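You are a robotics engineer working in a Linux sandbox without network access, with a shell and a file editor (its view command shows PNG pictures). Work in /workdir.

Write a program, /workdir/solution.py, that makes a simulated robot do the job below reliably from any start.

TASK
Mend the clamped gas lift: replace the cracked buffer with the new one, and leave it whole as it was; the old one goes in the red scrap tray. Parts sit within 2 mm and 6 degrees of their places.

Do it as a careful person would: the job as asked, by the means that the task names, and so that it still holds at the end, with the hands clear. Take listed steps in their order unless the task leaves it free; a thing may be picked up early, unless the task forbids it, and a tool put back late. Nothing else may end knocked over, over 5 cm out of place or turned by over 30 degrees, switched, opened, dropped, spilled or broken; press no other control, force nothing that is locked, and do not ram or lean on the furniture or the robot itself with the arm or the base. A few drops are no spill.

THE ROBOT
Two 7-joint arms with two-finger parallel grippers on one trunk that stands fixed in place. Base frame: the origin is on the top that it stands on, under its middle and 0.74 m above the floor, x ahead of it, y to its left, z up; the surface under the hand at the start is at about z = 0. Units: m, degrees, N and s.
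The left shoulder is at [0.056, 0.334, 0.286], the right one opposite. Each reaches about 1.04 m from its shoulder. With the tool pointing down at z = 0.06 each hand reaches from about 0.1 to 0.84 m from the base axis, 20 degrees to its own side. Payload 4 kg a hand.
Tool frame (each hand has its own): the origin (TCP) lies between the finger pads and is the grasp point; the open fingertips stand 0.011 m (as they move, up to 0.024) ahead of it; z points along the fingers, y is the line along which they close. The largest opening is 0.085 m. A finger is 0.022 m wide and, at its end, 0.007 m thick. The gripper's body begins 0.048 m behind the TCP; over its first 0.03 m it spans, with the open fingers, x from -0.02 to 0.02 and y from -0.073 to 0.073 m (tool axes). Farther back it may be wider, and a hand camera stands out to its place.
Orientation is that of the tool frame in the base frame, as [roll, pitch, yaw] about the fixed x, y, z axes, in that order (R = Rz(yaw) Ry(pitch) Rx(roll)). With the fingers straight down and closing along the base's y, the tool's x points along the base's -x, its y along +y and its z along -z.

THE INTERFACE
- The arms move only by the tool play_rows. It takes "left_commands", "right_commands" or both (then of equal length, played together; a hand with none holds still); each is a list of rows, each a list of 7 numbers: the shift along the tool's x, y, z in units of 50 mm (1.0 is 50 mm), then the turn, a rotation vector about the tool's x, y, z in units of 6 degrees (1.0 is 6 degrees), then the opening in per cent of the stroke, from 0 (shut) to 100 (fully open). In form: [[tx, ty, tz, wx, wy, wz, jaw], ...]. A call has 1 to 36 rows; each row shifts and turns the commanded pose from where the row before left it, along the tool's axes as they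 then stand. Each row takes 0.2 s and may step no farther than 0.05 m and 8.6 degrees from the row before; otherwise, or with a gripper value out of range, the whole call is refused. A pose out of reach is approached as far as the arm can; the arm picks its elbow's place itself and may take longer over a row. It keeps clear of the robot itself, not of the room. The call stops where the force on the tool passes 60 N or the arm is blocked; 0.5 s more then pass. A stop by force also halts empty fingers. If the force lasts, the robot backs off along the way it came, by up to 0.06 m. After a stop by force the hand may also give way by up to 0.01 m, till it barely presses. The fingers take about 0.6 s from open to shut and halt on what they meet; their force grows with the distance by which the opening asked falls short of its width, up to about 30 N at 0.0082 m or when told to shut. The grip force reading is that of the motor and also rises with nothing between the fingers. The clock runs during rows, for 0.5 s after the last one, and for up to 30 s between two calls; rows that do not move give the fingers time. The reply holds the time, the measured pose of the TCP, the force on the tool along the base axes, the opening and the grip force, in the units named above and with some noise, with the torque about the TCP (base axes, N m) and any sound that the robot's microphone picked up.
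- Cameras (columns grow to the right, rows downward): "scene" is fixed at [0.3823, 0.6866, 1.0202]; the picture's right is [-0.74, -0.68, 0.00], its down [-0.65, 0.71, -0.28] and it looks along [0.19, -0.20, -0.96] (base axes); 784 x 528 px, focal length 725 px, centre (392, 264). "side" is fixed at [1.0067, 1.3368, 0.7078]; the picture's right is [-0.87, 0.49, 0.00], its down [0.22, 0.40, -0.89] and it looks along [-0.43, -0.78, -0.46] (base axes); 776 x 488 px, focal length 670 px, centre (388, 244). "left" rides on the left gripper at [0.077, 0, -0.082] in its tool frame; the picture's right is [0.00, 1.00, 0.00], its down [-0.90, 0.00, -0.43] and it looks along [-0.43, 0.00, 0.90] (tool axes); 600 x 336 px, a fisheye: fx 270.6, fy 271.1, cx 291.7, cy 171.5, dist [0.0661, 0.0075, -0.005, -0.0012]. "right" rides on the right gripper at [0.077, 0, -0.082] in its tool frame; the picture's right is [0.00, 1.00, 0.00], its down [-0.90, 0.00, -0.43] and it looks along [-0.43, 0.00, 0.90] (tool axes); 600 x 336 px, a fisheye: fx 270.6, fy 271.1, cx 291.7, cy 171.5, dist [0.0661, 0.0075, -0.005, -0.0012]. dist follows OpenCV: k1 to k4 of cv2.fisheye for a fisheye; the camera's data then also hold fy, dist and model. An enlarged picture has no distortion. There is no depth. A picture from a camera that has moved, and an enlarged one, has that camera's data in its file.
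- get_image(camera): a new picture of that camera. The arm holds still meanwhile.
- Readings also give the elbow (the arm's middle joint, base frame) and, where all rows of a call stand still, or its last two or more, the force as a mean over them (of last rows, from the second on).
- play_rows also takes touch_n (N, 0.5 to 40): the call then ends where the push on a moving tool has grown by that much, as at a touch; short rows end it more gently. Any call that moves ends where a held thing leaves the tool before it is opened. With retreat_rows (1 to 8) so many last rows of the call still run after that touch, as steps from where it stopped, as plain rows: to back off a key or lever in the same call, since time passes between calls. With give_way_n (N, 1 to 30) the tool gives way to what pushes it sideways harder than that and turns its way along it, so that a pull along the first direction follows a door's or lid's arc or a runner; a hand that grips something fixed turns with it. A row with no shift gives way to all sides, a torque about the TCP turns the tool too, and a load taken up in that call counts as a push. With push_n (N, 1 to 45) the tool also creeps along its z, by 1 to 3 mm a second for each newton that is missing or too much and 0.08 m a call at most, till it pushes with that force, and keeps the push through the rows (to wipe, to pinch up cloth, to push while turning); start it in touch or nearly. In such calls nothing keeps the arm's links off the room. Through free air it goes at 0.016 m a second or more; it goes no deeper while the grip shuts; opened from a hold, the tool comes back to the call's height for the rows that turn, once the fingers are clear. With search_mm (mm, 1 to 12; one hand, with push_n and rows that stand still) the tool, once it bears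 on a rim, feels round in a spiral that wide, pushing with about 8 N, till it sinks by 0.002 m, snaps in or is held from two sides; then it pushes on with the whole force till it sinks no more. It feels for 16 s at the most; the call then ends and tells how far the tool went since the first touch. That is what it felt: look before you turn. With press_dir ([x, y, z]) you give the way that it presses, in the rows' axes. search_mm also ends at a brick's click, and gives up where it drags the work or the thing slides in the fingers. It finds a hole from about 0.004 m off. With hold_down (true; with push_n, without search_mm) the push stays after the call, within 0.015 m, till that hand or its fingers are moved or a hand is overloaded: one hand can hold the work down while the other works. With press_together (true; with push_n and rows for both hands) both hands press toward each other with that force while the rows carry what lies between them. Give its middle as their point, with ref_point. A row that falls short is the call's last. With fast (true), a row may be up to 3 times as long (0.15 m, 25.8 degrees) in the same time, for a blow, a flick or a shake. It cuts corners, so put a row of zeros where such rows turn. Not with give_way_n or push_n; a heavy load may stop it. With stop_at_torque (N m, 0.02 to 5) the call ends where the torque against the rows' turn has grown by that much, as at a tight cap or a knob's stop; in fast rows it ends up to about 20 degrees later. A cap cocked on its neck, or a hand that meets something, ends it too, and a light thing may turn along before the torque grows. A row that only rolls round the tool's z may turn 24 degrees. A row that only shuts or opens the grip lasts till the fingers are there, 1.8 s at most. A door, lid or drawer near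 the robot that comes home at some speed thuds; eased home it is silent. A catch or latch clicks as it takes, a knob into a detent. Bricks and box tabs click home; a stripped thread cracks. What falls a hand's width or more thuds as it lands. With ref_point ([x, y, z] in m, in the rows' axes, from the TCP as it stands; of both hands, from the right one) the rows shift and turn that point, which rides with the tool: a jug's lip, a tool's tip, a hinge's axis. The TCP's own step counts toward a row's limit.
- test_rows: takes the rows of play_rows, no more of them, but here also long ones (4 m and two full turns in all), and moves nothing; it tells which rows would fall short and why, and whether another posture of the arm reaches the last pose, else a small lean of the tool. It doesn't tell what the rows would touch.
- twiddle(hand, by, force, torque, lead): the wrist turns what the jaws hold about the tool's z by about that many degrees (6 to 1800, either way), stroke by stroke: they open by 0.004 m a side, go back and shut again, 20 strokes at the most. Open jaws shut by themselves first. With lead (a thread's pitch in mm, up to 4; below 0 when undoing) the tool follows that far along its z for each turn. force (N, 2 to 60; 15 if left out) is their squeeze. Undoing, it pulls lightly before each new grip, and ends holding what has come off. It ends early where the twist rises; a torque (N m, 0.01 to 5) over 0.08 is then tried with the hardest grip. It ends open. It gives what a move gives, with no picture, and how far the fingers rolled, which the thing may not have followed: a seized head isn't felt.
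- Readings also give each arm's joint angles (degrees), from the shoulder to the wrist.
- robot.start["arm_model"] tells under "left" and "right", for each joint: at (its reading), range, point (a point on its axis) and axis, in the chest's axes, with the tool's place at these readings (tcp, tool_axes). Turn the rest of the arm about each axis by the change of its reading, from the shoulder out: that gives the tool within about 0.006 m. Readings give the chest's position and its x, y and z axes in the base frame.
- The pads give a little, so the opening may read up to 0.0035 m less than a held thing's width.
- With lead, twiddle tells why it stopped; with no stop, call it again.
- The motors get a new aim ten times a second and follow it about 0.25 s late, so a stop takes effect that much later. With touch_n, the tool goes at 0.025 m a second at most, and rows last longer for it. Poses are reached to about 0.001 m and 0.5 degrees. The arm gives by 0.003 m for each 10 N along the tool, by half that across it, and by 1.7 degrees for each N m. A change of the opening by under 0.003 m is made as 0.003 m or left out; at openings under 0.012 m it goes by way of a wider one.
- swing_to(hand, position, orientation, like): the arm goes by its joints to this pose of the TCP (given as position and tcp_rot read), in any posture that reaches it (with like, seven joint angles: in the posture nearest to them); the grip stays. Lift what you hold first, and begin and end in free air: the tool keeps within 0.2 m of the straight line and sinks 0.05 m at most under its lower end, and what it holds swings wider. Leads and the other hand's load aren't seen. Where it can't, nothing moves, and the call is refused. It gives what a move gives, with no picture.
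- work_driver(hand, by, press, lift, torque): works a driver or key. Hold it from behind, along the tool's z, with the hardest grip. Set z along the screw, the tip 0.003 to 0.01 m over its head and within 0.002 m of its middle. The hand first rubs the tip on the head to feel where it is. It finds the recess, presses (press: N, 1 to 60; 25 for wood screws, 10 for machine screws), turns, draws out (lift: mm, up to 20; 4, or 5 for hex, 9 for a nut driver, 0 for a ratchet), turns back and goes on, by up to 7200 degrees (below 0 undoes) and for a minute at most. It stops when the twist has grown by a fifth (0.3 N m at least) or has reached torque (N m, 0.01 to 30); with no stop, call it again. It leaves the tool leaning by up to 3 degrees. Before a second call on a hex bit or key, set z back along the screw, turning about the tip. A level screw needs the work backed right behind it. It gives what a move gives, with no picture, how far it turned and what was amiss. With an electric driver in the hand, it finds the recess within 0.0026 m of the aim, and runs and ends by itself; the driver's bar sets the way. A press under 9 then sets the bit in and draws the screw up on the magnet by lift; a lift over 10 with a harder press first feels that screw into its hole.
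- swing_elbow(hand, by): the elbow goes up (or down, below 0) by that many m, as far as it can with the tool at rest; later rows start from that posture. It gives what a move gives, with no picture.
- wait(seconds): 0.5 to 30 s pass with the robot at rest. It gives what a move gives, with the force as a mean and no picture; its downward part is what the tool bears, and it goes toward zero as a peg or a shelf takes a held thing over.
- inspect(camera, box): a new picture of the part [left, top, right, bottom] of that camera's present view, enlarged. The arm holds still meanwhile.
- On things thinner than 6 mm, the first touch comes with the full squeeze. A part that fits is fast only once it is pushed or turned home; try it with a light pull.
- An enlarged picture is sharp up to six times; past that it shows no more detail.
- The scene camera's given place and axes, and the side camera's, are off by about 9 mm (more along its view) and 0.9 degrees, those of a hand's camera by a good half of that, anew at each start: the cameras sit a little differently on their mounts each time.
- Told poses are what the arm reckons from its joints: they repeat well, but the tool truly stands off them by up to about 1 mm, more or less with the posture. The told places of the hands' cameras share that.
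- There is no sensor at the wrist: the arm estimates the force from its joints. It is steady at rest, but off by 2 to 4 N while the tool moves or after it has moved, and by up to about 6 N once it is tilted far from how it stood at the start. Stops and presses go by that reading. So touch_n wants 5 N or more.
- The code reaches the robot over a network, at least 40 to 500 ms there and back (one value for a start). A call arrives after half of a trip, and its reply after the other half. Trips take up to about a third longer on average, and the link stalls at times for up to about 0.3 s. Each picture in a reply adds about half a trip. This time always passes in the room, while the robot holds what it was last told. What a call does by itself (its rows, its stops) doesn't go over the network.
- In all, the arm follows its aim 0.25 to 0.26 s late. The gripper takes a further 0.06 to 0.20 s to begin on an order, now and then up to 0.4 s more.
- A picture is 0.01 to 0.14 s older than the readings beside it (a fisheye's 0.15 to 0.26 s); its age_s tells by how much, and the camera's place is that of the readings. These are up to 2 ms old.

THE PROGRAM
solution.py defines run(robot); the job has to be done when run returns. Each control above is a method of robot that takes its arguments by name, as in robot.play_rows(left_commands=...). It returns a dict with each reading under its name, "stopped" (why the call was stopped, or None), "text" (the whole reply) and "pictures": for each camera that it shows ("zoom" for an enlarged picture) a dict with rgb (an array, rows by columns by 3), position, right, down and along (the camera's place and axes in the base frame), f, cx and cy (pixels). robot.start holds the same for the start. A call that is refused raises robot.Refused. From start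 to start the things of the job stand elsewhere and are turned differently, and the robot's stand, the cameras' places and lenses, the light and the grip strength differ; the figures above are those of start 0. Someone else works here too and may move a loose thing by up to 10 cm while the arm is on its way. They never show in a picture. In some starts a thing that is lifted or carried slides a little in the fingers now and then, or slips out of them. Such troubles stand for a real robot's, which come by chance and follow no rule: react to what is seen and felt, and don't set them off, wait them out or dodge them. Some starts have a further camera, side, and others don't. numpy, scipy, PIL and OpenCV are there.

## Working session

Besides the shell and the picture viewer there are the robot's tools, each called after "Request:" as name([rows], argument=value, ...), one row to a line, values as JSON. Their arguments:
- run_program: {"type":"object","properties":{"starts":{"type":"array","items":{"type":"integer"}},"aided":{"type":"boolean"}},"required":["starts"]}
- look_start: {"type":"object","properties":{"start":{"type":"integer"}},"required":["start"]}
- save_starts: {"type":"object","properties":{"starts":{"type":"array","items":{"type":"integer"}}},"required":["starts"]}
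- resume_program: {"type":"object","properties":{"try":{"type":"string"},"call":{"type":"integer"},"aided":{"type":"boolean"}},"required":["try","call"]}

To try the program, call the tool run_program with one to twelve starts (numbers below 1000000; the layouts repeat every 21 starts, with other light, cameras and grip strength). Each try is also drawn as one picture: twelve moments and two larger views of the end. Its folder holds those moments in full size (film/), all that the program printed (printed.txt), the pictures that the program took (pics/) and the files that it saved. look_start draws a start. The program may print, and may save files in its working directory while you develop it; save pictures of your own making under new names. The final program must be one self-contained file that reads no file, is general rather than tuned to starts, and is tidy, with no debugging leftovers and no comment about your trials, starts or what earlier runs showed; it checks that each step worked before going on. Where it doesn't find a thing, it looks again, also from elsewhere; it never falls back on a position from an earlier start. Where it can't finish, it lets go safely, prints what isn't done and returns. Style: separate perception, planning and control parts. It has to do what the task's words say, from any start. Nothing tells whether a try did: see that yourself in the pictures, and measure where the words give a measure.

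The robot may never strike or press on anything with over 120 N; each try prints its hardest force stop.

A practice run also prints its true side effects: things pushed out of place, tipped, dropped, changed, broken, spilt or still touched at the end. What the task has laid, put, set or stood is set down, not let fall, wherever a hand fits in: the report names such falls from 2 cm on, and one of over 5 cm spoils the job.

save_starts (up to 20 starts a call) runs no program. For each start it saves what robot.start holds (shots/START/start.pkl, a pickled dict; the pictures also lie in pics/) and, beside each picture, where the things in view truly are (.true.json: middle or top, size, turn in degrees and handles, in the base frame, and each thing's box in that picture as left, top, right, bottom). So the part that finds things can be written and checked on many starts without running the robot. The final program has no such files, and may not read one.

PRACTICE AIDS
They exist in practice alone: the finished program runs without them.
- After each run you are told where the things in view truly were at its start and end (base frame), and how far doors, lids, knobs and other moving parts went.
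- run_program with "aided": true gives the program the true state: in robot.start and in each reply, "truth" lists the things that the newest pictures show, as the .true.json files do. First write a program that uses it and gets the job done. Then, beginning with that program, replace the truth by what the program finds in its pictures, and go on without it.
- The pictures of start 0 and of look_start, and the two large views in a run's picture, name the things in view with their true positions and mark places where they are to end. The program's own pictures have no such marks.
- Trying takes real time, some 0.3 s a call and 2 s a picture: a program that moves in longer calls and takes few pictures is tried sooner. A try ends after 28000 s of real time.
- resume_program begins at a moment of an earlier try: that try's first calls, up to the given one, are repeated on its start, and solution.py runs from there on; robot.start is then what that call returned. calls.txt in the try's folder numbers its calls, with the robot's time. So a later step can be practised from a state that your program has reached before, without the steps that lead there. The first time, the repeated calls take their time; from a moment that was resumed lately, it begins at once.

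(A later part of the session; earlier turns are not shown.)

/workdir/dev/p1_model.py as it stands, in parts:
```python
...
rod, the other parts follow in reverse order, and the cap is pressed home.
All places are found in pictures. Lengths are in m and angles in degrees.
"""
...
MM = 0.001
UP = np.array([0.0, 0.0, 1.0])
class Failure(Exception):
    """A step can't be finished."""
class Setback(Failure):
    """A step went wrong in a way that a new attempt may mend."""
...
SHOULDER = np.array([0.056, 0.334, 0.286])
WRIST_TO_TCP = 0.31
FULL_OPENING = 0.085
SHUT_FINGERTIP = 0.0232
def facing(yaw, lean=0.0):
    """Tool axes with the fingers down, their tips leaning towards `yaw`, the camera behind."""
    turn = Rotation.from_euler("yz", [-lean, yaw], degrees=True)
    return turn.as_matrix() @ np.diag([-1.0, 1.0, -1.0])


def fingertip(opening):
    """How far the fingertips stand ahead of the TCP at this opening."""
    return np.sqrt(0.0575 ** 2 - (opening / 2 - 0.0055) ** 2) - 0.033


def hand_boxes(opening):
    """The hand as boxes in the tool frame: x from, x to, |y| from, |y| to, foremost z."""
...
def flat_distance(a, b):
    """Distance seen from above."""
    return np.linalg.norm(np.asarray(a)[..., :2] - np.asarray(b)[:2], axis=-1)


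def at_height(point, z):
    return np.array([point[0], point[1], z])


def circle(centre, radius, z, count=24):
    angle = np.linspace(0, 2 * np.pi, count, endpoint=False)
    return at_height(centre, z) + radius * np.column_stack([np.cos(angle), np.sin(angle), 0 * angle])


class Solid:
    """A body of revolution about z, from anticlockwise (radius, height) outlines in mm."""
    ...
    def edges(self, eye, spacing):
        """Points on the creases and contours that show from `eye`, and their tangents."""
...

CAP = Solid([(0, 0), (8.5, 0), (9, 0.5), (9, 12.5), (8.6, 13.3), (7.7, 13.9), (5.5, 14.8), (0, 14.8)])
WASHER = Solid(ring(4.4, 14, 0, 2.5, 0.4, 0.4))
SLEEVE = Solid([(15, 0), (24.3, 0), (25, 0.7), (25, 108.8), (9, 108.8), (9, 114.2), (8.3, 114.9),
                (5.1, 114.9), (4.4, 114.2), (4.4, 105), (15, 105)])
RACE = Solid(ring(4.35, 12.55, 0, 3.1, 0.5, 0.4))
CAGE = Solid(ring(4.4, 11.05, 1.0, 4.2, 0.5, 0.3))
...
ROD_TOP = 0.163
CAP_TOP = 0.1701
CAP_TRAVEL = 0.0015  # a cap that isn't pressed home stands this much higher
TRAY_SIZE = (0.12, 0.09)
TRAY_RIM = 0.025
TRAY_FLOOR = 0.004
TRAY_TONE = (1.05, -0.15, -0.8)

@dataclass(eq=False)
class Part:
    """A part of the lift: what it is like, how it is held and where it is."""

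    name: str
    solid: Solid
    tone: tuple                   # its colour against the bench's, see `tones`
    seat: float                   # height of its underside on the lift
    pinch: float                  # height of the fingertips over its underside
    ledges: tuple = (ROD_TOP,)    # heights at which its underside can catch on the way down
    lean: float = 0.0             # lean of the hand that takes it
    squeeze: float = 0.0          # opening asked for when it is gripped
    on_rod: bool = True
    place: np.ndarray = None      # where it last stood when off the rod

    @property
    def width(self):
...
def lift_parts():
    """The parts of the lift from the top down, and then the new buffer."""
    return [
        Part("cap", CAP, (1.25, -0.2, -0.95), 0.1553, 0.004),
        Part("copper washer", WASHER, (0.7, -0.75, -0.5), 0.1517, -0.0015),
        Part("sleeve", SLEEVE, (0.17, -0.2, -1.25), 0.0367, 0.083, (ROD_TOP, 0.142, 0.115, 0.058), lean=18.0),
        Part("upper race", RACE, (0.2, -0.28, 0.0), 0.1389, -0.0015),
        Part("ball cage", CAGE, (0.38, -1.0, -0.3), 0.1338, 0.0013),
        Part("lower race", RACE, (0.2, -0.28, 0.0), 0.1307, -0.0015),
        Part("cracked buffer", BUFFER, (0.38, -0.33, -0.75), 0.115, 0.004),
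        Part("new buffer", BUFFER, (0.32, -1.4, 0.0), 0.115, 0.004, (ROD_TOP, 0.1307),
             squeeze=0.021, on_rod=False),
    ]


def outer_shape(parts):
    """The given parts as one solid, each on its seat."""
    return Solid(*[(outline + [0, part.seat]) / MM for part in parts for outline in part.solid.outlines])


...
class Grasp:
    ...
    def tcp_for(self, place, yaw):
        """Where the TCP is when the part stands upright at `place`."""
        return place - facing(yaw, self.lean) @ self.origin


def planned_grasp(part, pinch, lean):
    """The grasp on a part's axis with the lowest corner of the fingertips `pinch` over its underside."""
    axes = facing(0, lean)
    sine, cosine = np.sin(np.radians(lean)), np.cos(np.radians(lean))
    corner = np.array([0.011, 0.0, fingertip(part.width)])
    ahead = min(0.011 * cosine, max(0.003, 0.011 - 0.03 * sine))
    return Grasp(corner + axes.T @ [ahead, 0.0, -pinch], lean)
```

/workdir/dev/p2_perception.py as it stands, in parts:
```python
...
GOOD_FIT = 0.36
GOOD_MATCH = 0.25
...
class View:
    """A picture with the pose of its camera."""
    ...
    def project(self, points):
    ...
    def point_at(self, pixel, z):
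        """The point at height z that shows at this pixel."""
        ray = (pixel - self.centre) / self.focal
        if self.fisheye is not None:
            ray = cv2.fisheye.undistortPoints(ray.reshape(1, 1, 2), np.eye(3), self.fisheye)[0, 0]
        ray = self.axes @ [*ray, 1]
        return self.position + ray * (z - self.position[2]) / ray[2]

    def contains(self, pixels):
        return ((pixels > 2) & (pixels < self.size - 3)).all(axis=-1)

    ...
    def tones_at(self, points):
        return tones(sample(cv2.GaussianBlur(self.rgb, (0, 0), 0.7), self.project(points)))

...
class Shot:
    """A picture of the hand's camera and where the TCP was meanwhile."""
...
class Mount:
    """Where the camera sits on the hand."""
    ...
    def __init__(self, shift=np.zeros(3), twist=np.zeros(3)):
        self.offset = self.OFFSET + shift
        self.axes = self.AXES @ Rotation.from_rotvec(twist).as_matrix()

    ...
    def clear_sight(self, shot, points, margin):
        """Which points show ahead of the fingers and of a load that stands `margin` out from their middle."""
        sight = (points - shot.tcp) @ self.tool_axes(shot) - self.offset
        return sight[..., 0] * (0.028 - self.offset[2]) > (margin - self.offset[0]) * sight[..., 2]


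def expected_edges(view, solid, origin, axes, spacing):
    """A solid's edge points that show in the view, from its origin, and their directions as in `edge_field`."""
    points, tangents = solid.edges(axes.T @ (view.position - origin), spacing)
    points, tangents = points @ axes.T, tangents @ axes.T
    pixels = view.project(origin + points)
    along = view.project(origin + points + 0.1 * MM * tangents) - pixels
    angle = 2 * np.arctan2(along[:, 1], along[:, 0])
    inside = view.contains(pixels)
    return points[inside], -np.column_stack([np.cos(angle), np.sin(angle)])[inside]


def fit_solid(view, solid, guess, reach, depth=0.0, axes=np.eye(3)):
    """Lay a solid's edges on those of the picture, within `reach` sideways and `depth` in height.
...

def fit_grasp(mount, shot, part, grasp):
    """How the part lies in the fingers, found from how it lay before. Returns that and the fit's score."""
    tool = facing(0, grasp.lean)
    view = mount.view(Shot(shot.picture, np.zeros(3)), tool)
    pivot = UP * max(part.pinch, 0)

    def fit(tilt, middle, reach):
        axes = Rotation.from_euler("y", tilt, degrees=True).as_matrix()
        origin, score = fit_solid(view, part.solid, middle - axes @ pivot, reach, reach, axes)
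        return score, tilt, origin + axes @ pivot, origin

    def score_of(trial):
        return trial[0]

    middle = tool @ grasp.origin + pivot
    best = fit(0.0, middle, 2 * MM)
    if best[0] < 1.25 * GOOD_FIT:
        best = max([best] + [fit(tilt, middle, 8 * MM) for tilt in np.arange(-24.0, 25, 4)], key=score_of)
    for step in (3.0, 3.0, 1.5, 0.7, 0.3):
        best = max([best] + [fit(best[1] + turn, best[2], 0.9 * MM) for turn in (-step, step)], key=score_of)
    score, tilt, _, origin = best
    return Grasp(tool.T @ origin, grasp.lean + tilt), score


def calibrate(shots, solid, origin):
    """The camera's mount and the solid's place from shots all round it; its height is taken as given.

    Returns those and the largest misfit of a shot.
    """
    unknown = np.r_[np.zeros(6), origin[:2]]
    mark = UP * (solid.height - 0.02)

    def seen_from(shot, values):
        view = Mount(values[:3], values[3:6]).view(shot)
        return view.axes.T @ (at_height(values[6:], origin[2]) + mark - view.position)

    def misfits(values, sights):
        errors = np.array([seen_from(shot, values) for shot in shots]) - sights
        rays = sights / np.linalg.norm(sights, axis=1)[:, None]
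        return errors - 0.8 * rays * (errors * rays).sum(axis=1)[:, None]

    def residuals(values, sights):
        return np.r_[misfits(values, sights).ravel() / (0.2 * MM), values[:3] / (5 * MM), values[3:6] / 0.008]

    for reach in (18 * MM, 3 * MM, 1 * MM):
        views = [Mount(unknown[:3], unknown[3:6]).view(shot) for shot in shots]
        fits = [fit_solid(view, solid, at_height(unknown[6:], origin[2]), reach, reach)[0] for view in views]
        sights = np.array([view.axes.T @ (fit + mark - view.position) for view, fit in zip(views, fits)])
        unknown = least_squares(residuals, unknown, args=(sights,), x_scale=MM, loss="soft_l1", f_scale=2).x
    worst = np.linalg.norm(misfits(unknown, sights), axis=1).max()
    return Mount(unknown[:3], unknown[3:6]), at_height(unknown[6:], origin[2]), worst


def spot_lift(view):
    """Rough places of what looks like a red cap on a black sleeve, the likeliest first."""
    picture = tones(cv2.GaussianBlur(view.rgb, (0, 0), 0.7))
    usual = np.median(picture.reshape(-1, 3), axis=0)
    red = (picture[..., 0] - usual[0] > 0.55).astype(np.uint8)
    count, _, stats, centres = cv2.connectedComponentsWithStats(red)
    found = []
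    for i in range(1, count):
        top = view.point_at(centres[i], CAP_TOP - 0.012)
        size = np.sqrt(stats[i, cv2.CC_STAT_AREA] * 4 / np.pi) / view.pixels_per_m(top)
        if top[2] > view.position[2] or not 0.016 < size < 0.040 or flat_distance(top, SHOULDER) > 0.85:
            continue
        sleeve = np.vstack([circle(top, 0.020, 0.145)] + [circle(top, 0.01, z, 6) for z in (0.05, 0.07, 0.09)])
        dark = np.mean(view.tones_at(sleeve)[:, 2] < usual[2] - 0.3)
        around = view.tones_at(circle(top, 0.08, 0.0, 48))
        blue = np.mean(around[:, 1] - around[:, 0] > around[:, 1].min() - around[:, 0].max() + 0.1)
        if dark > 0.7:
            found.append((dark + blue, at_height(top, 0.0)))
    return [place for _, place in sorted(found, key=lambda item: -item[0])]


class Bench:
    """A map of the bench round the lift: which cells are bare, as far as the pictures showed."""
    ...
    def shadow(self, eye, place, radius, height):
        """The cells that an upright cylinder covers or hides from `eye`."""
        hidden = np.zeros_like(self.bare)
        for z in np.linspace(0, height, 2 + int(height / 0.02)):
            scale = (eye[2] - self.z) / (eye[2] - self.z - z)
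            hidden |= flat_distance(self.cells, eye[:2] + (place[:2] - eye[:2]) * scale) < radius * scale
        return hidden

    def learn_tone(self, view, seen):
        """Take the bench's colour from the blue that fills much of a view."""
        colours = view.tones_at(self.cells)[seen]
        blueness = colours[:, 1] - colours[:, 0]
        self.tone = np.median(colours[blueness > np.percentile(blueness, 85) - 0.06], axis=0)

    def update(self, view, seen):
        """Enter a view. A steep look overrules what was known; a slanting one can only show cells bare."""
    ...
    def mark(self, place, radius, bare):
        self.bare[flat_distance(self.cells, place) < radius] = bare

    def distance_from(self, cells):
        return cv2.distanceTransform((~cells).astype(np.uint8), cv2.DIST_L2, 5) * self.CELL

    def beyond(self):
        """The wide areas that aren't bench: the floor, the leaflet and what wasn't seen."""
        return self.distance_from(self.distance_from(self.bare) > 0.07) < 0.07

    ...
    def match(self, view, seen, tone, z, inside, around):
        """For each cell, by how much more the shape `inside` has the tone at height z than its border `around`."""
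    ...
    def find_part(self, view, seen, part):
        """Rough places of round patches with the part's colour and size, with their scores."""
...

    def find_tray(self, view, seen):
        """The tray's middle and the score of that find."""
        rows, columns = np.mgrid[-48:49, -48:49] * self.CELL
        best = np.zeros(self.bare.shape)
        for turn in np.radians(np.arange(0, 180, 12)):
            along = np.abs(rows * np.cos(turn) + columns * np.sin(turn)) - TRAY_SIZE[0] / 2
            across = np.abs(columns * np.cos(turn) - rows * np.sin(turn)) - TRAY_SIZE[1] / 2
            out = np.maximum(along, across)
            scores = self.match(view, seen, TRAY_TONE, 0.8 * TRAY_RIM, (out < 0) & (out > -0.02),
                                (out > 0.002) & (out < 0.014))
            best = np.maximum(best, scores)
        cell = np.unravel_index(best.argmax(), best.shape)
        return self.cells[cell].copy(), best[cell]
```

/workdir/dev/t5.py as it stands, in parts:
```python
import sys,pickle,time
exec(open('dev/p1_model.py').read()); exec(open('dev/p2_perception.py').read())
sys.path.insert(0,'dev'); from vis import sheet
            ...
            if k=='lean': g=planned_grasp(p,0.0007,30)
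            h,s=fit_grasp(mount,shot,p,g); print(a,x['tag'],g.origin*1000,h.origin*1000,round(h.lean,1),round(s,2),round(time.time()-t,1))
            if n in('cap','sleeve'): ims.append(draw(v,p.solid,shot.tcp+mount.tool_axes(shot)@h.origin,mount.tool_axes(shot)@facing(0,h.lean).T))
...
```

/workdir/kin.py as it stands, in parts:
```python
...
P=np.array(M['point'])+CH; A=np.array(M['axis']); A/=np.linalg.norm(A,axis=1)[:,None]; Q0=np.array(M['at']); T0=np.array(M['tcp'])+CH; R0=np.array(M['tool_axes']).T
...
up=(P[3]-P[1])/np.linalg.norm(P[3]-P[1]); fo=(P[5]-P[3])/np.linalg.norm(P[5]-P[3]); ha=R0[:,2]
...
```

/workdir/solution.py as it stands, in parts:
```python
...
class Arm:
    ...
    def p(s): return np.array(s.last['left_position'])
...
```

View /workdir/tmp/a.png

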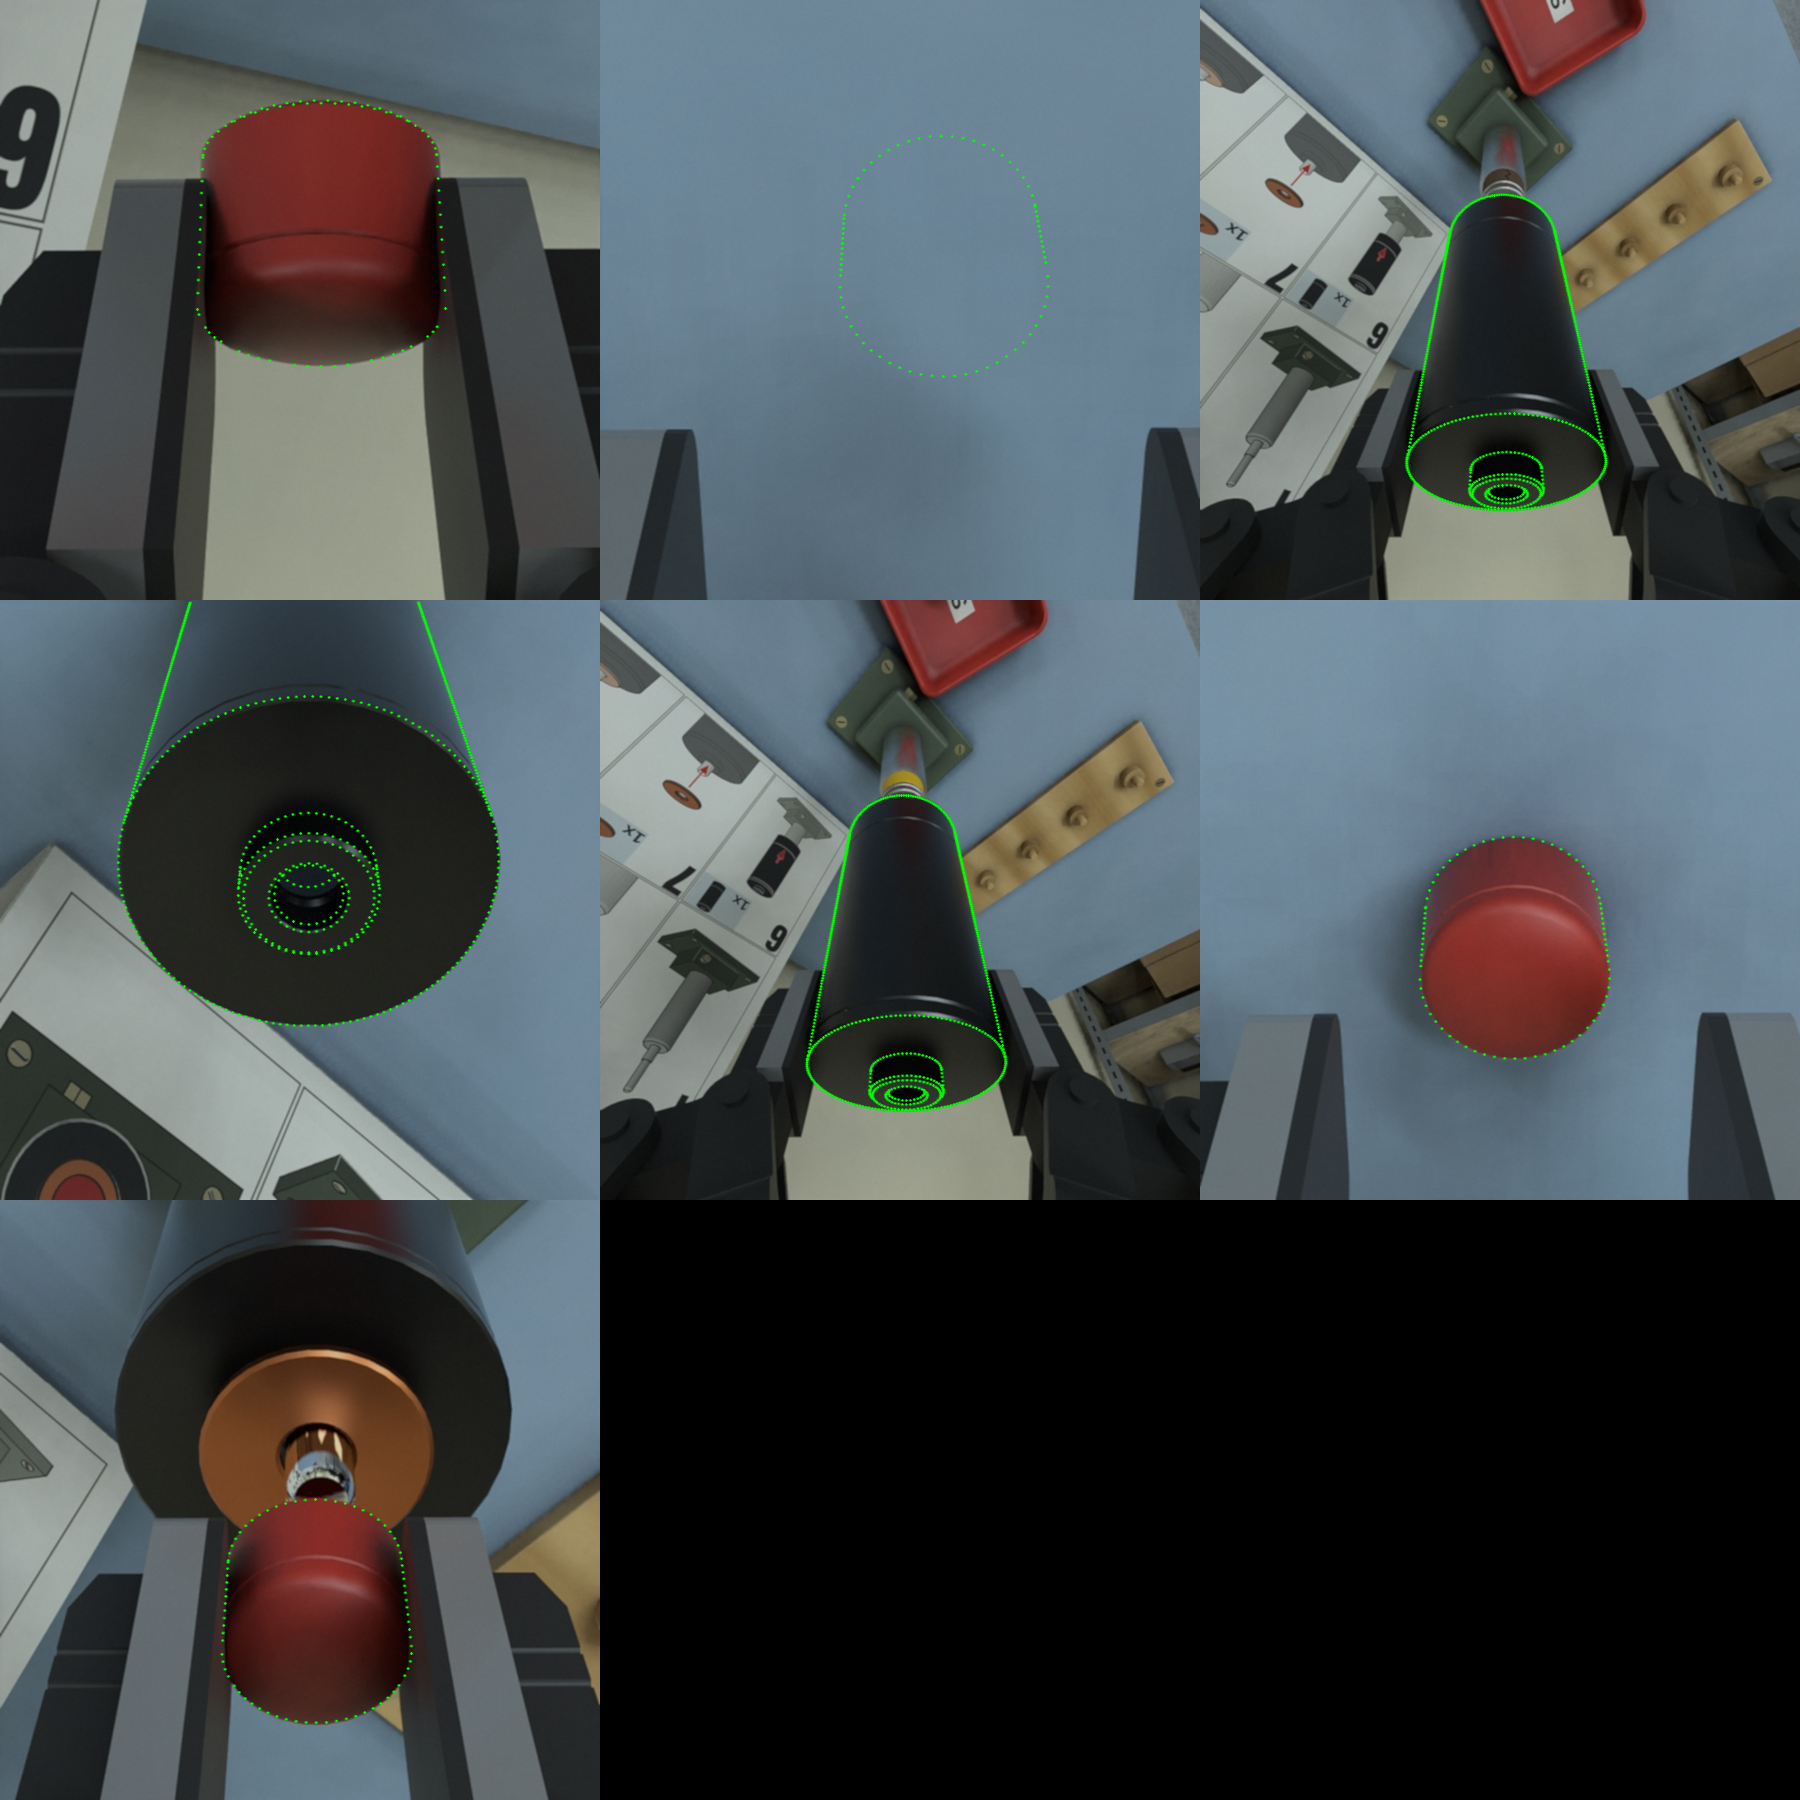

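```bash
cd /workdir; python3 - <<'EOF'
import pickle,numpy as np
from kin import *
print('wrist-tcp',np.linalg.norm(T0-P[5]),'upper',np.linalg.norm(P[3]-P[1]),'fore',np.linalg.norm(P[5]-P[3]),P[1])
s=open('dev/p1_model.py').read()
s=s.replace("CAP = Solid([(0, 0), (8.5, 0), (9, 0.5), (9, 12.5), (8.6, 13.3), (7.7, 13.9), (5.5, 14.8), (0, 14.8)])",
"""CAP = Solid([(0, 0), (8.5, 0), (9, 0.5), (9, 10.4), (8.75, 10.8), (9, 10.8), (9, 12.5), (8.6, 13.3), (7.7, 13.9),
             (5.5, 14.8), (0, 14.8)])""")
s=s.replace('lean=18.0','lean=15.0')
s=s.replace("""    sine, cosine = np.sin(np.radians(lean)), np.cos(np.radians(lean))
    corner = np.array([0.011, 0.0, fingertip(part.width)])
    ahead = min(0.011 * cosine, max(0.003, 0.011 - 0.03 * sine))
""","""    slope = np.tan(np.radians(lean))
    corner = np.array([0.011, 0.0, fingertip(part.width)])
    ahead = min(max(0.011 - 0.02 * slope, 0.003), 0.25 * part.solid.height / max(slope, 1e-3))
""")
open('dev/p1_model.py','w').write(s)
s=open('dev/p2_perception.py').read()
s=s.replace("solid.edges(axes.T @ (view.position - origin), spacing)","solid.edges(np.linalg.solve(axes, view.position - origin), spacing)")
a=s.index('def fit_grasp'); b=s.index('def calibrate')
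s=s[:a]+'''def fit_grasp(mount, shot, part, grasp, opening):
    """How the part lies in the fingers, found from how it lay before. Returns that and the fit's score."""
    tool = facing(0, grasp.lean)
    view = mount.view(Shot(shot.picture, np.zeros(3)), tool)
    pivot = UP * max(part.pinch, 0)
    squash = np.diag([1, opening / part.width if part.squeeze else 1, 1])

    def fit(tilt, middle, reach):
        axes = Rotation.from_euler("y", tilt, degrees=True).as_matrix() @ squash
        origin, score = fit_solid(view, part.solid, middle - axes @ pivot, reach, reach, axes)
        return score, tilt, origin + axes @ pivot, origin

    def merit(trial):
        return trial[0] - 0.006 * min(abs(trial[1]), 6)

    middle = tool @ grasp.origin + pivot
    best = fit(0.0, middle, 2 * MM)
    if best[0] < 1.25 * GOOD_FIT:
        best = max([best] + [fit(tilt, middle, 8 * MM) for tilt in np.arange(-24.0, 25, 4)], key=merit)
    for step in (3.0, 3.0, 1.5, 0.7, 0.3):
        best = max([best] + [fit(best[1] + turn, best[2], 0.9 * MM) for turn in (-step, step)], key=merit)
    score, tilt, _, origin = best
    return Grasp(tool.T @ origin, grasp.lean + tilt), score


'''+s[b:]
a=s.index('    def find_tray')
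s=s[:a]+'''    def find_tray(self, view, seen):
        """The likeliest place of the tray and the score of that find."""
        offsets = np.mgrid[-48:49, -48:49].transpose(1, 2, 0) * self.CELL
        finds = []
        for turn in np.arange(0, 180, 10):
            out = Tray(np.zeros(3), turn).outside(offsets)
            scores = self.match(view, seen, TRAY_TONE, 0.8 * TRAY_RIM, (out < 0) & (out > -0.02),
                                (out > 0.002) & (out < 0.014))
            cell = np.unravel_index(scores.argmax(), scores.shape)
            finds.append((Tray(self.cells[cell].copy(), turn), scores[cell]))
        return max(finds, key=lambda find: find[1])


'''
s=s.replace('''        around = view.tones_at(circle(top, 0.08, 0.0, 48))
        blue = np.mean(around[:, 1] - around[:, 0] > around[:, 1].min() - around[:, 0].max() + 0.1)
        if dark > 0.7:
            found.append((dark + blue, at_height(top, 0.0)))
''','''        if dark > 0.7:
            found.append((dark, at_height(top, 0.0)))
''')
open('dev/p2_perception.py','w').write(s)
s=open('dev/p1_model.py').read()
s=s.replace('''@dataclass
class Grasp:''','''@dataclass
class Tray:
    """Where the scrap tray stands."""

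    middle: np.ndarray
    turn: float

    def outside(self, points):
        """How far points lie outside its rim, seen from above; negative within it."""
        cosine, sine = np.cos(np.radians(self.turn)), np.sin(np.radians(self.turn))
        local = (points[..., :2] - self.middle[:2]) @ np.array([[cosine, -sine], [sine, cosine]])
        return (np.abs(local) - np.array(TRAY_SIZE) / 2).max(axis=-1)


@dataclass
class Grasp:''')
s=s.replace("WRIST_TO_TCP = 0.31\n","UPPER_ARM, FOREARM, WRIST_TO_TCP = 0.421, 0.314, 0.31\n")
open('dev/p1_model.py','w').write(s)
EOF
sed -i 's/fit_grasp(mount,shot,p,g)/fit_grasp(mount,shot,p,g,x["w"])/' dev/t5.py; python3 dev/t5.py | grep -E "held|lean|cap_"
cat > dev/p3_planning.py <<'EOF'
# =============================================================================
# Planning: reach, room for the hand, places to stand parts on
# =============================================================================

TRAVEL = 0.207      # height of the TCP at which the fingers pass over everything
AMPLE_ROOM = 0.012


def bearing(place):
    return np.degrees(np.arctan2(place[1] - SHOULDER[1], place[0] - SHOULDER[0]))


def easy_yaw(place):
    """The yaw that keeps the camera on the robot's side and the wrist off its stop."""
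    return bearing(place) - 22


def outward(place):
    return at_height(place - SHOULDER, 0.0) / flat_distance(place, SHOULDER)


def wrist_of(tcp, yaw, lean):
    return tcp - facing(yaw, lean)[:, 2] * WRIST_TO_TCP


def within_reach(tcp, yaw, lean):
    """The pose drawn back towards the shoulder as far as the arm's length asks."""
    tcp = np.array(tcp, float)
    while np.linalg.norm(wrist_of(tcp, yaw, lean) - SHOULDER) > UPPER_ARM + FOREARM - 0.012:
        tcp -= 0.002 * outward(tcp)
    return tcp


def comfortable(tcp, yaw, lean):
    """Whether the arm holds this pose with its elbow up, neither stretched nor folded, and its wrist bent."""
    span = wrist_of(tcp, yaw, lean) - SHOULDER
    length = np.linalg.norm(span)
    if not 0.30 < length < UPPER_ARM + FOREARM - 0.012:
        return False
    dip = np.arccos((length ** 2 + FOREARM ** 2 - UPPER_ARM ** 2) / (2 * length * FOREARM))
    pitch = np.arcsin(span[2] / length) - dip
    ahead = outward(span + SHOULDER)
    forearm, fingers = np.cos(pitch) * ahead + np.sin(pitch) * UP, facing(yaw, lean)[:, 2]
    return forearm @ fingers < np.cos(np.radians(14)) and fingers @ ahead < forearm @ ahead


def room_for_hand(obstacles, tcp, yaw, lean, opening):
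    """The hand's least distance from the obstacles' tops; negative where it would run into one."""
    if len(obstacles) == 0:
        return np.inf
    x, y, z = ((obstacles - tcp) @ facing(yaw, lean)).T[..., None]
    x_from, x_to, y_from, y_to, front = hand_boxes(opening).T
    gaps = np.stack([np.maximum(x_from - x, x - x_to), np.maximum(y_from - abs(y), abs(y) - y_to), z - front])
    return (np.linalg.norm(np.maximum(gaps, 0), axis=0) + np.minimum(gaps.max(axis=0), 0)).min()


def plan_hand(obstacles, place, grasps, opening):
    """The grasp and yaw with which the hand fits best at a place. Returns them and the room left."""
    near = obstacles[flat_distance(obstacles, place) < 0.14]
    options = []
    for rank, grasp in enumerate(grasps):
        for turn in range(0, 310, 15):
            yaw = easy_yaw(place) - turn
            tcp = grasp.tcp_for(place, yaw)
            if comfortable(tcp, yaw, grasp.lean):
                room = min(room_for_hand(near, tcp, yaw, grasp.lean, opening), AMPLE_ROOM)
                options.append((room - 0.004 * rank - 4e-6 * turn, grasp, yaw, room))
                if room == AMPLE_ROOM:
                    break
    if not options:
        return None, None, -np.inf
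    return max(options, key=lambda option: option[0])[1:]


def plan_parking(bench, obstacles, part, grasp, keep_from, other_hand):
    """A bare place to stand the part on, and the yaw for that.

    Places are the better, the more room they have, and the farther they are from the
    bench's edges and from the points in `keep_from`.
    """
    cells = bench.cells[::3, ::3]
    room = bench.distance_from(~bench.bare)[::3, ::3] - part.solid.radius
    inland = bench.distance_from(bench.beyond())[::3, ::3]
    apart = np.min([flat_distance(cells, point) for point in keep_from], axis=0)
    radius = flat_distance(cells, SHOULDER)
    merit = (np.minimum(room, 0.034) + 0.3 * np.minimum(inland, 0.07) + 0.25 * np.minimum(apart, 0.14)
             - 0.1 * np.maximum(radius - 0.58, 0) + (-0.01 if part.solid is SLEEVE else 0.01) * radius)
    usable = (room > 0.008) & (radius > 0.37) & (radius < 0.68) & (flat_distance(cells, other_hand) > 0.23)
    plans = []
    for _ in range(25):
        if not usable.any():
            break
        place = cells[np.unravel_index(np.where(usable, merit, -1).argmax(), merit.shape)].copy()
        _, yaw, left = plan_hand(obstacles, place, [grasp], part.opening)
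        plans.append((left, place, yaw))
        if left >= 0.7 * AMPLE_ROOM:
            break
        usable &= flat_distance(cells, place) > 0.02
    left, place, yaw = max(plans, key=lambda plan: plan[0], default=(-1, None, None))
    if left < 0:
        raise Failure(f"there is no free place for the {part.name}")
    return place, yaw


def lookouts(lift, around=None):
    """Poses (TCP, yaw) from which the bench shows, those over `around` first."""
    ahead = outward(lift)
    poses = [] if around is None else [(at_height(around + shift * ahead, 0.26), 0) for shift in (0.04, -0.06)]
    poses += [(at_height(lift - back * ahead, z), turn)
              for turn in (0, 180, 90) for back, z in ((0.0, 0.24), (0.14, 0.32), (0.27, 0.32))]
    return [(within_reach(tcp, 0, 0), easy_yaw(tcp) - turn) for tcp, turn in poses]


EOF
cat > dev/p4_control.py <<'EOF'
# =============================================================================
# Control: the left arm, its fingers and its camera
# =============================================================================

class Dropped(Setback):
    """The load has left the fingers."""


class Arm:
    """Moves the left hand and keeps account of the pose that it is told to hold."""

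    def __init__(self, robot):
        self.robot = robot
        self.reply = robot.start
        self.lens = robot.start["pictures"]["left"]
        self.opening = min(self.width, FULL_OPENING)
        self.loaded = False
        self._aim_where_it_is()

    @property
    def position(self):
        return np.array(self.reply["left_position"], float)

    @property
    def axes(self):
        return Rotation.from_euler("xyz", self.reply["left_tcp_rot"], degrees=True).as_matrix()

    @property
    def width(self):
        return self.reply["left_gripper_width"]

    @property
    def push(self):
        """How hard the hand presses down."""
        return self.reply["left_force"][2]

    def heard(self, *sounds):
        lines = [line for line in self.reply["text"].splitlines() if line.startswith("heard")]
        return any(sound in line for sound in sounds for line in lines)

    def _aim_where_it_is(self):
        self.aim, self.aim_axes = self.position, self.axes
        across, fingers = self.aim_axes[:, 1], self.aim_axes[:, 2]
        yaw = np.degrees(np.arctan2(-across[0], across[1]))
        wound = bearing(self.aim) - 176 - self.reply["left_joint angles"][6]
        self.yaw = yaw + 360 * round((wound - yaw) / 360)
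        self.lean = np.degrees(np.arcsin(fingers @ np.cross(across, UP)))

    def _play(self, rows, **options):
        """Play rows; tells whether they ran to their end."""
        for first in range(0, len(rows), 36):
            self.reply = self.robot.play_rows(left_commands=rows[first:first + 36], **options)
            if self.reply["stopped"]:
                self._aim_where_it_is()
            if self.loaded and (not self.grips() or "left the tool" in (self.reply["stopped"] or "")):
                self.loaded = False
                raise Dropped("it left the fingers")
            if self.reply["stopped"]:
                return False
        return True

    def _row(self, shift=(0, 0, 0), turn=(0, 0, 0)):
        return [*(float(s) / 0.05 for s in shift), *(float(t) / 6 for t in turn), 100 * self.opening / FULL_OPENING]

    def move(self, position=None, yaw=None, lean=None, opening=None, step=0.04, rest=0, **options):
        """Move the aim along a straight line; tells whether nothing stopped it."""
        position = self.aim if position is None else np.array(position, float)
        start = np.array([self.yaw, self.lean])
        end = np.array([self.yaw if yaw is None else yaw, self.lean if lean is None else lean])
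        self.opening = self.opening if opening is None else float(opening)
        mismatch = np.degrees(Rotation.from_matrix(self.aim_axes.T @ facing(*start)).magnitude())
        count = int(np.ceil(max(np.linalg.norm(position - self.aim) / step, np.linalg.norm(end - start) / 7, 1)))
        targets = [facing(*start)] * (mismatch > 1) + [facing(*angles) for angles in
                                                       np.linspace(start, end, count + 1)[1:]]
        rows, shift = [], (position - self.aim) / len(targets)
        for target in targets:
            turn = Rotation.from_matrix(self.aim_axes.T @ target).as_rotvec(degrees=True)
            turn *= min(1, 8.4 / max(np.linalg.norm(turn), 1e-9))
            rows.append(self._row(self.aim_axes.T @ shift, turn))
            self.aim_axes = self.aim_axes @ Rotation.from_rotvec(turn, degrees=True).as_matrix()
        self.aim, (self.yaw, self.lean) = position, end
        return self._play(rows + [self._row()] * rest, **options)

    def go(self, position, yaw=None, lean=None, opening=None, step=0.04, rest=0):
        """Move through free air and make sure of arriving."""
        position = np.array(position, float)
        yaw, lean = self.yaw if yaw is None else yaw, self.lean if lean is None else lean
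        for _ in range(3):
            if not self.move(position, yaw, lean, opening, step, rest):
                raise Setback("the arm was stopped on its way")
            askew = np.degrees(Rotation.from_matrix(self.axes.T @ facing(yaw, lean)).magnitude())
            if np.linalg.norm(self.position - position) < 3 * MM and askew < 0.8:
                return
            self._play([self._row()] * 2)
            self._aim_where_it_is()
        raise Setback("the arm doesn't get to where it should")

    def rise(self, z, step=0.04):
        """Go straight up to this height, or as near it as the arm reaches."""
        if self.aim[2] < z - MM:
            self.go(within_reach(at_height(self.aim, z), self.yaw, self.lean), step=step)

    def settle(self, target, tolerance):
        """Come down on a point until it is met within `tolerance`, per axis. Tells what error is left."""
        self.go(target + 0.007 * UP, step=0.006)
        allowance = 0.8 * (self.aim - self.position)
        for attempt in range(5):
            if attempt:
                self.move(target + allowance + 0.005 * UP, step=0.005)
            self.move(target + allowance, step=0.003, rest=1)
            error = target - self.position
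            if (np.abs(error) < tolerance).all():
                break
            allowance += np.clip(0.7 * error, -1.5 * MM, 1.5 * MM)
        return error

    def lower(self, z, step=0.004, **options):
        """Aim straight down for this height. Tells how far above it the hand stays."""
        self.move(at_height(self.aim, z), step=step, rest=1, **options)
        return self.position[2] - z

    def feel_height(self, expected):
        """The TCP's height where the hand, coming down, rests lightly on something near `expected`."""
        for z in expected + np.arange(3, -12, -3) * MM:
            if self.lower(z, step=0.003) > 2.2 * MM:
                return self.position[2]
        raise Setback("the fingers feel nothing where they should")

    def grips(self):
        return self.width > 0.008 and self.reply["left_grasp_force"] > 3

    def grip(self, opening):
        self.opening = float(opening)
        self._play([self._row()])
        self._play([self._row()]) if not self.grips() else None

    def release(self, opening):
        self.loaded = False
        self.opening = float(opening)
        self._play([self._row()] * 3)

    def swing(self, position, yaw, lean, joints):
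        """Go to a pose in the posture nearest to these joint angles."""
        angles = Rotation.from_matrix(facing(yaw, lean)).as_euler("xyz", degrees=True)
        try:
            self.reply = self.robot.swing_to(hand="left", position=[float(v) for v in position],
                                             orientation=[float(v) for v in angles],
                                             like=[float(v) for v in joints])
        except self.robot.Refused as refusal:
            raise Setback("the arm can't change its posture here") from refusal
        if self.reply["stopped"]:
            self._aim_where_it_is()
            raise Setback("the arm was stopped while changing its posture")
        self.aim, self.aim_axes, self.yaw, self.lean = np.array(position), facing(yaw, lean), yaw, lean

    def raise_elbow(self):
        """Bring the elbow back over the arm's plane if it has strayed or the wrist has turned over."""
        joints = self.reply["left_joint angles"]
        if abs(joints[2]) > 30 or abs(joints[4]) > 80:
            heading = bearing(self.aim)
            self.swing(self.aim, self.yaw, self.lean, [-heading, 45, 0, 70, 0, 65, heading - 176 - self.yaw])

    def wide_shot(self):
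        return Shot(self.robot.get_image(camera="left")["pictures"]["left"], self.position)

    def close_shot(self, mount, points):
        """An enlarged picture that takes in these points."""
        view = View(self.lens, self.position + self.axes @ mount.offset, self.axes @ mount.axes)
        pixels = view.project(points)
        side = np.clip(np.ptp(pixels, axis=0).max(), 100, view.size.min() - 2)
        corner = np.clip((pixels.min(axis=0) + pixels.max(axis=0) - side) / 2, 0, view.size - side - 1)
        box = [int(v) for v in (*corner, *(corner + side))]
        return Shot(self.robot.inspect(camera="left", box=box)["pictures"]["zoom"], self.position)


EOF
sed -i 's/        self._play(\[self._row()\]) if not self.grips() else None/        if not self.grips():\n            self._play([self._row()] * 2)/' dev/p4_control.py
cat > dev/p5_job.py <<'EOF'
# =============================================================================
# The job
# =============================================================================

ATTEMPTS = 6


class Job:
    """The steps of the repair, each of which checks its result."""

    def __init__(self, robot):
        self.robot = robot
        self.arm = Arm(robot)
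        self.mount = Mount()
        self.parts = lift_parts()
        self.cap, _, self.sleeve, *_, self.old_buffer, self.new_buffer = self.parts
        self.lift = self.bench = self.tray = None
        self.held = self.grasp = None
        self.cap_is_fast = True

    # ---- looking ------------------------------------------------------------

    def close_look(self, solid, origin, margin, top=None):
        """An enlarged shot of where a solid is thought to be, or of its `top` m only."""
        bottom = origin[2] + (0 if top is None else max(0, solid.height - top))
        radius = solid.radius + margin
        points = np.vstack([circle(origin, radius, bottom), circle(origin, radius, origin[2] + solid.height)])
        return self.arm.close_shot(self.mount, points)

    def tall_things(self):
        """Place, radius and height of what stands high on the bench."""
        things = [(self.lift, 0.026, CAP_TOP) if self.sleeve.on_rod else (self.lift, 0.015, ROD_TOP)]
        if self.sleeve.place is not None:
            things.append((self.sleeve.place, SLEEVE.radius + 0.002, SLEEVE.height))
        return things

    def survey(self):
        """Take a wide shot and enter it in the map. Returns the view and the cells that it shows."""
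        shot, bench = self.arm.wide_shot(), self.bench
        view = self.mount.view(shot)
        margin = 0.014 if self.held is None else self.held.solid.radius + 0.012
        seen = view.contains(view.project(bench.cells)) & self.mount.clear_sight(shot, bench.cells, margin)
        seen &= flat_distance(bench.cells, view.position) < 1.3 * view.position[2]
        hidden = [bench.shadow(view.position, *thing) for thing in self.tall_things()]
        if bench.tone is None:
            bench.learn_tone(view, seen & ~hidden[0])
        bench.update(view, seen & ~np.any(hidden, axis=0))
        return view, seen & ~hidden[0]

    def obstacles(self, but=None):
        """The tops of all that the hand must keep clear of, but for one part."""
        bench = self.bench
        heights = bench.heights()
        if self.tray is not None:
            heights[self.tray.outside(bench.cells) < -0.010] = 0
        for place, radius, height in self.tall_things():
            if but is None or place is not but.place:
                heights[flat_distance(bench.cells, place) < radius] = height
        if but is not None:
            heights[flat_distance(bench.cells, but.place) < but.solid.radius + 0.004] = 0
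        return (bench.cells + heights[..., None] * UP)[heights > 0]

    def find_lift(self):
        """Find the lift in the room's pictures, then from close by with the hand's camera."""
        arm, shape = self.arm, outer_shape(self.parts[:3])
        pictures = self.robot.start["pictures"]
        for turn in (0, 25, -20):
            if turn:
                aside = Rotation.from_euler("z", turn, degrees=True).apply(self.home - SHOULDER) + SHOULDER
                arm.go(aside, easy_yaw(aside), 0)
                pictures = {name: self.robot.get_image(camera=name)["pictures"][name] for name in ("left", "scene")}
            views = [View(pictures[name]) for name in ("left", "scene", "side") if name in pictures]
            for guess in [guess for view in views for guess in spot_lift(view)]:
                back = within_reach(at_height(guess - 0.03 * outward(guess), 0.25), 0, 0)
                arm.go(back, easy_yaw(guess), 0, FULL_OPENING, rest=2)
                for place in spot_lift(self.mount.view(arm.wide_shot())):
                    view = self.mount.view(self.close_look(shape, place, 0.02, top=0.05))
                    origin, score = fit_solid(view, shape, place, 0.015, 0.015)
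                    if score > 0.8 * GOOD_FIT:
                        return view.point_at(view.project(origin + CAP_TOP * UP), CAP_TOP) * [1, 1, 0]
        raise Failure("the gas lift wasn't found")

    def gauge_lift(self):
        """Place the lift and the camera's mount exactly: by shots from four sides and a touch on the cap."""
        arm, shape = self.arm, outer_shape(self.parts[:3])
        self.home = arm.position
        for _ in range(3):
            lift, shots = self.find_lift(), []
            for back, z, turn in ((0.04, 0.25, 0), (0, 0.212, 270), (0.03, 0.215, 270), (0, 0.212, 180),
                                  (0, 0.212, 90), (0, 0.212, 0)):
                tcp = within_reach(at_height(lift - back * outward(lift), z), 0, 0)
                arm.go(tcp, easy_yaw(lift) - turn, rest=2)
                shots.append(self.close_look(shape, lift, 0.014, top=0.04))
            mount, lift, misfit = calibrate(shots, shape, lift)
            if misfit < MM:
                break
        else:
            raise Failure("the pictures of the lift don't agree")
        arm.go(at_height(lift, TRAVEL), opening=0)
        lift[2] = arm.feel_height(CAP_TOP + SHUT_FINGERTIP) - SHUT_FINGERTIP - CAP_TOP
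        self.mount = Mount(mount.offset - Mount.OFFSET - lift[2] * UP, mount.twist)
        self.lift = lift
        arm.rise(TRAVEL)

    def map_bench(self):
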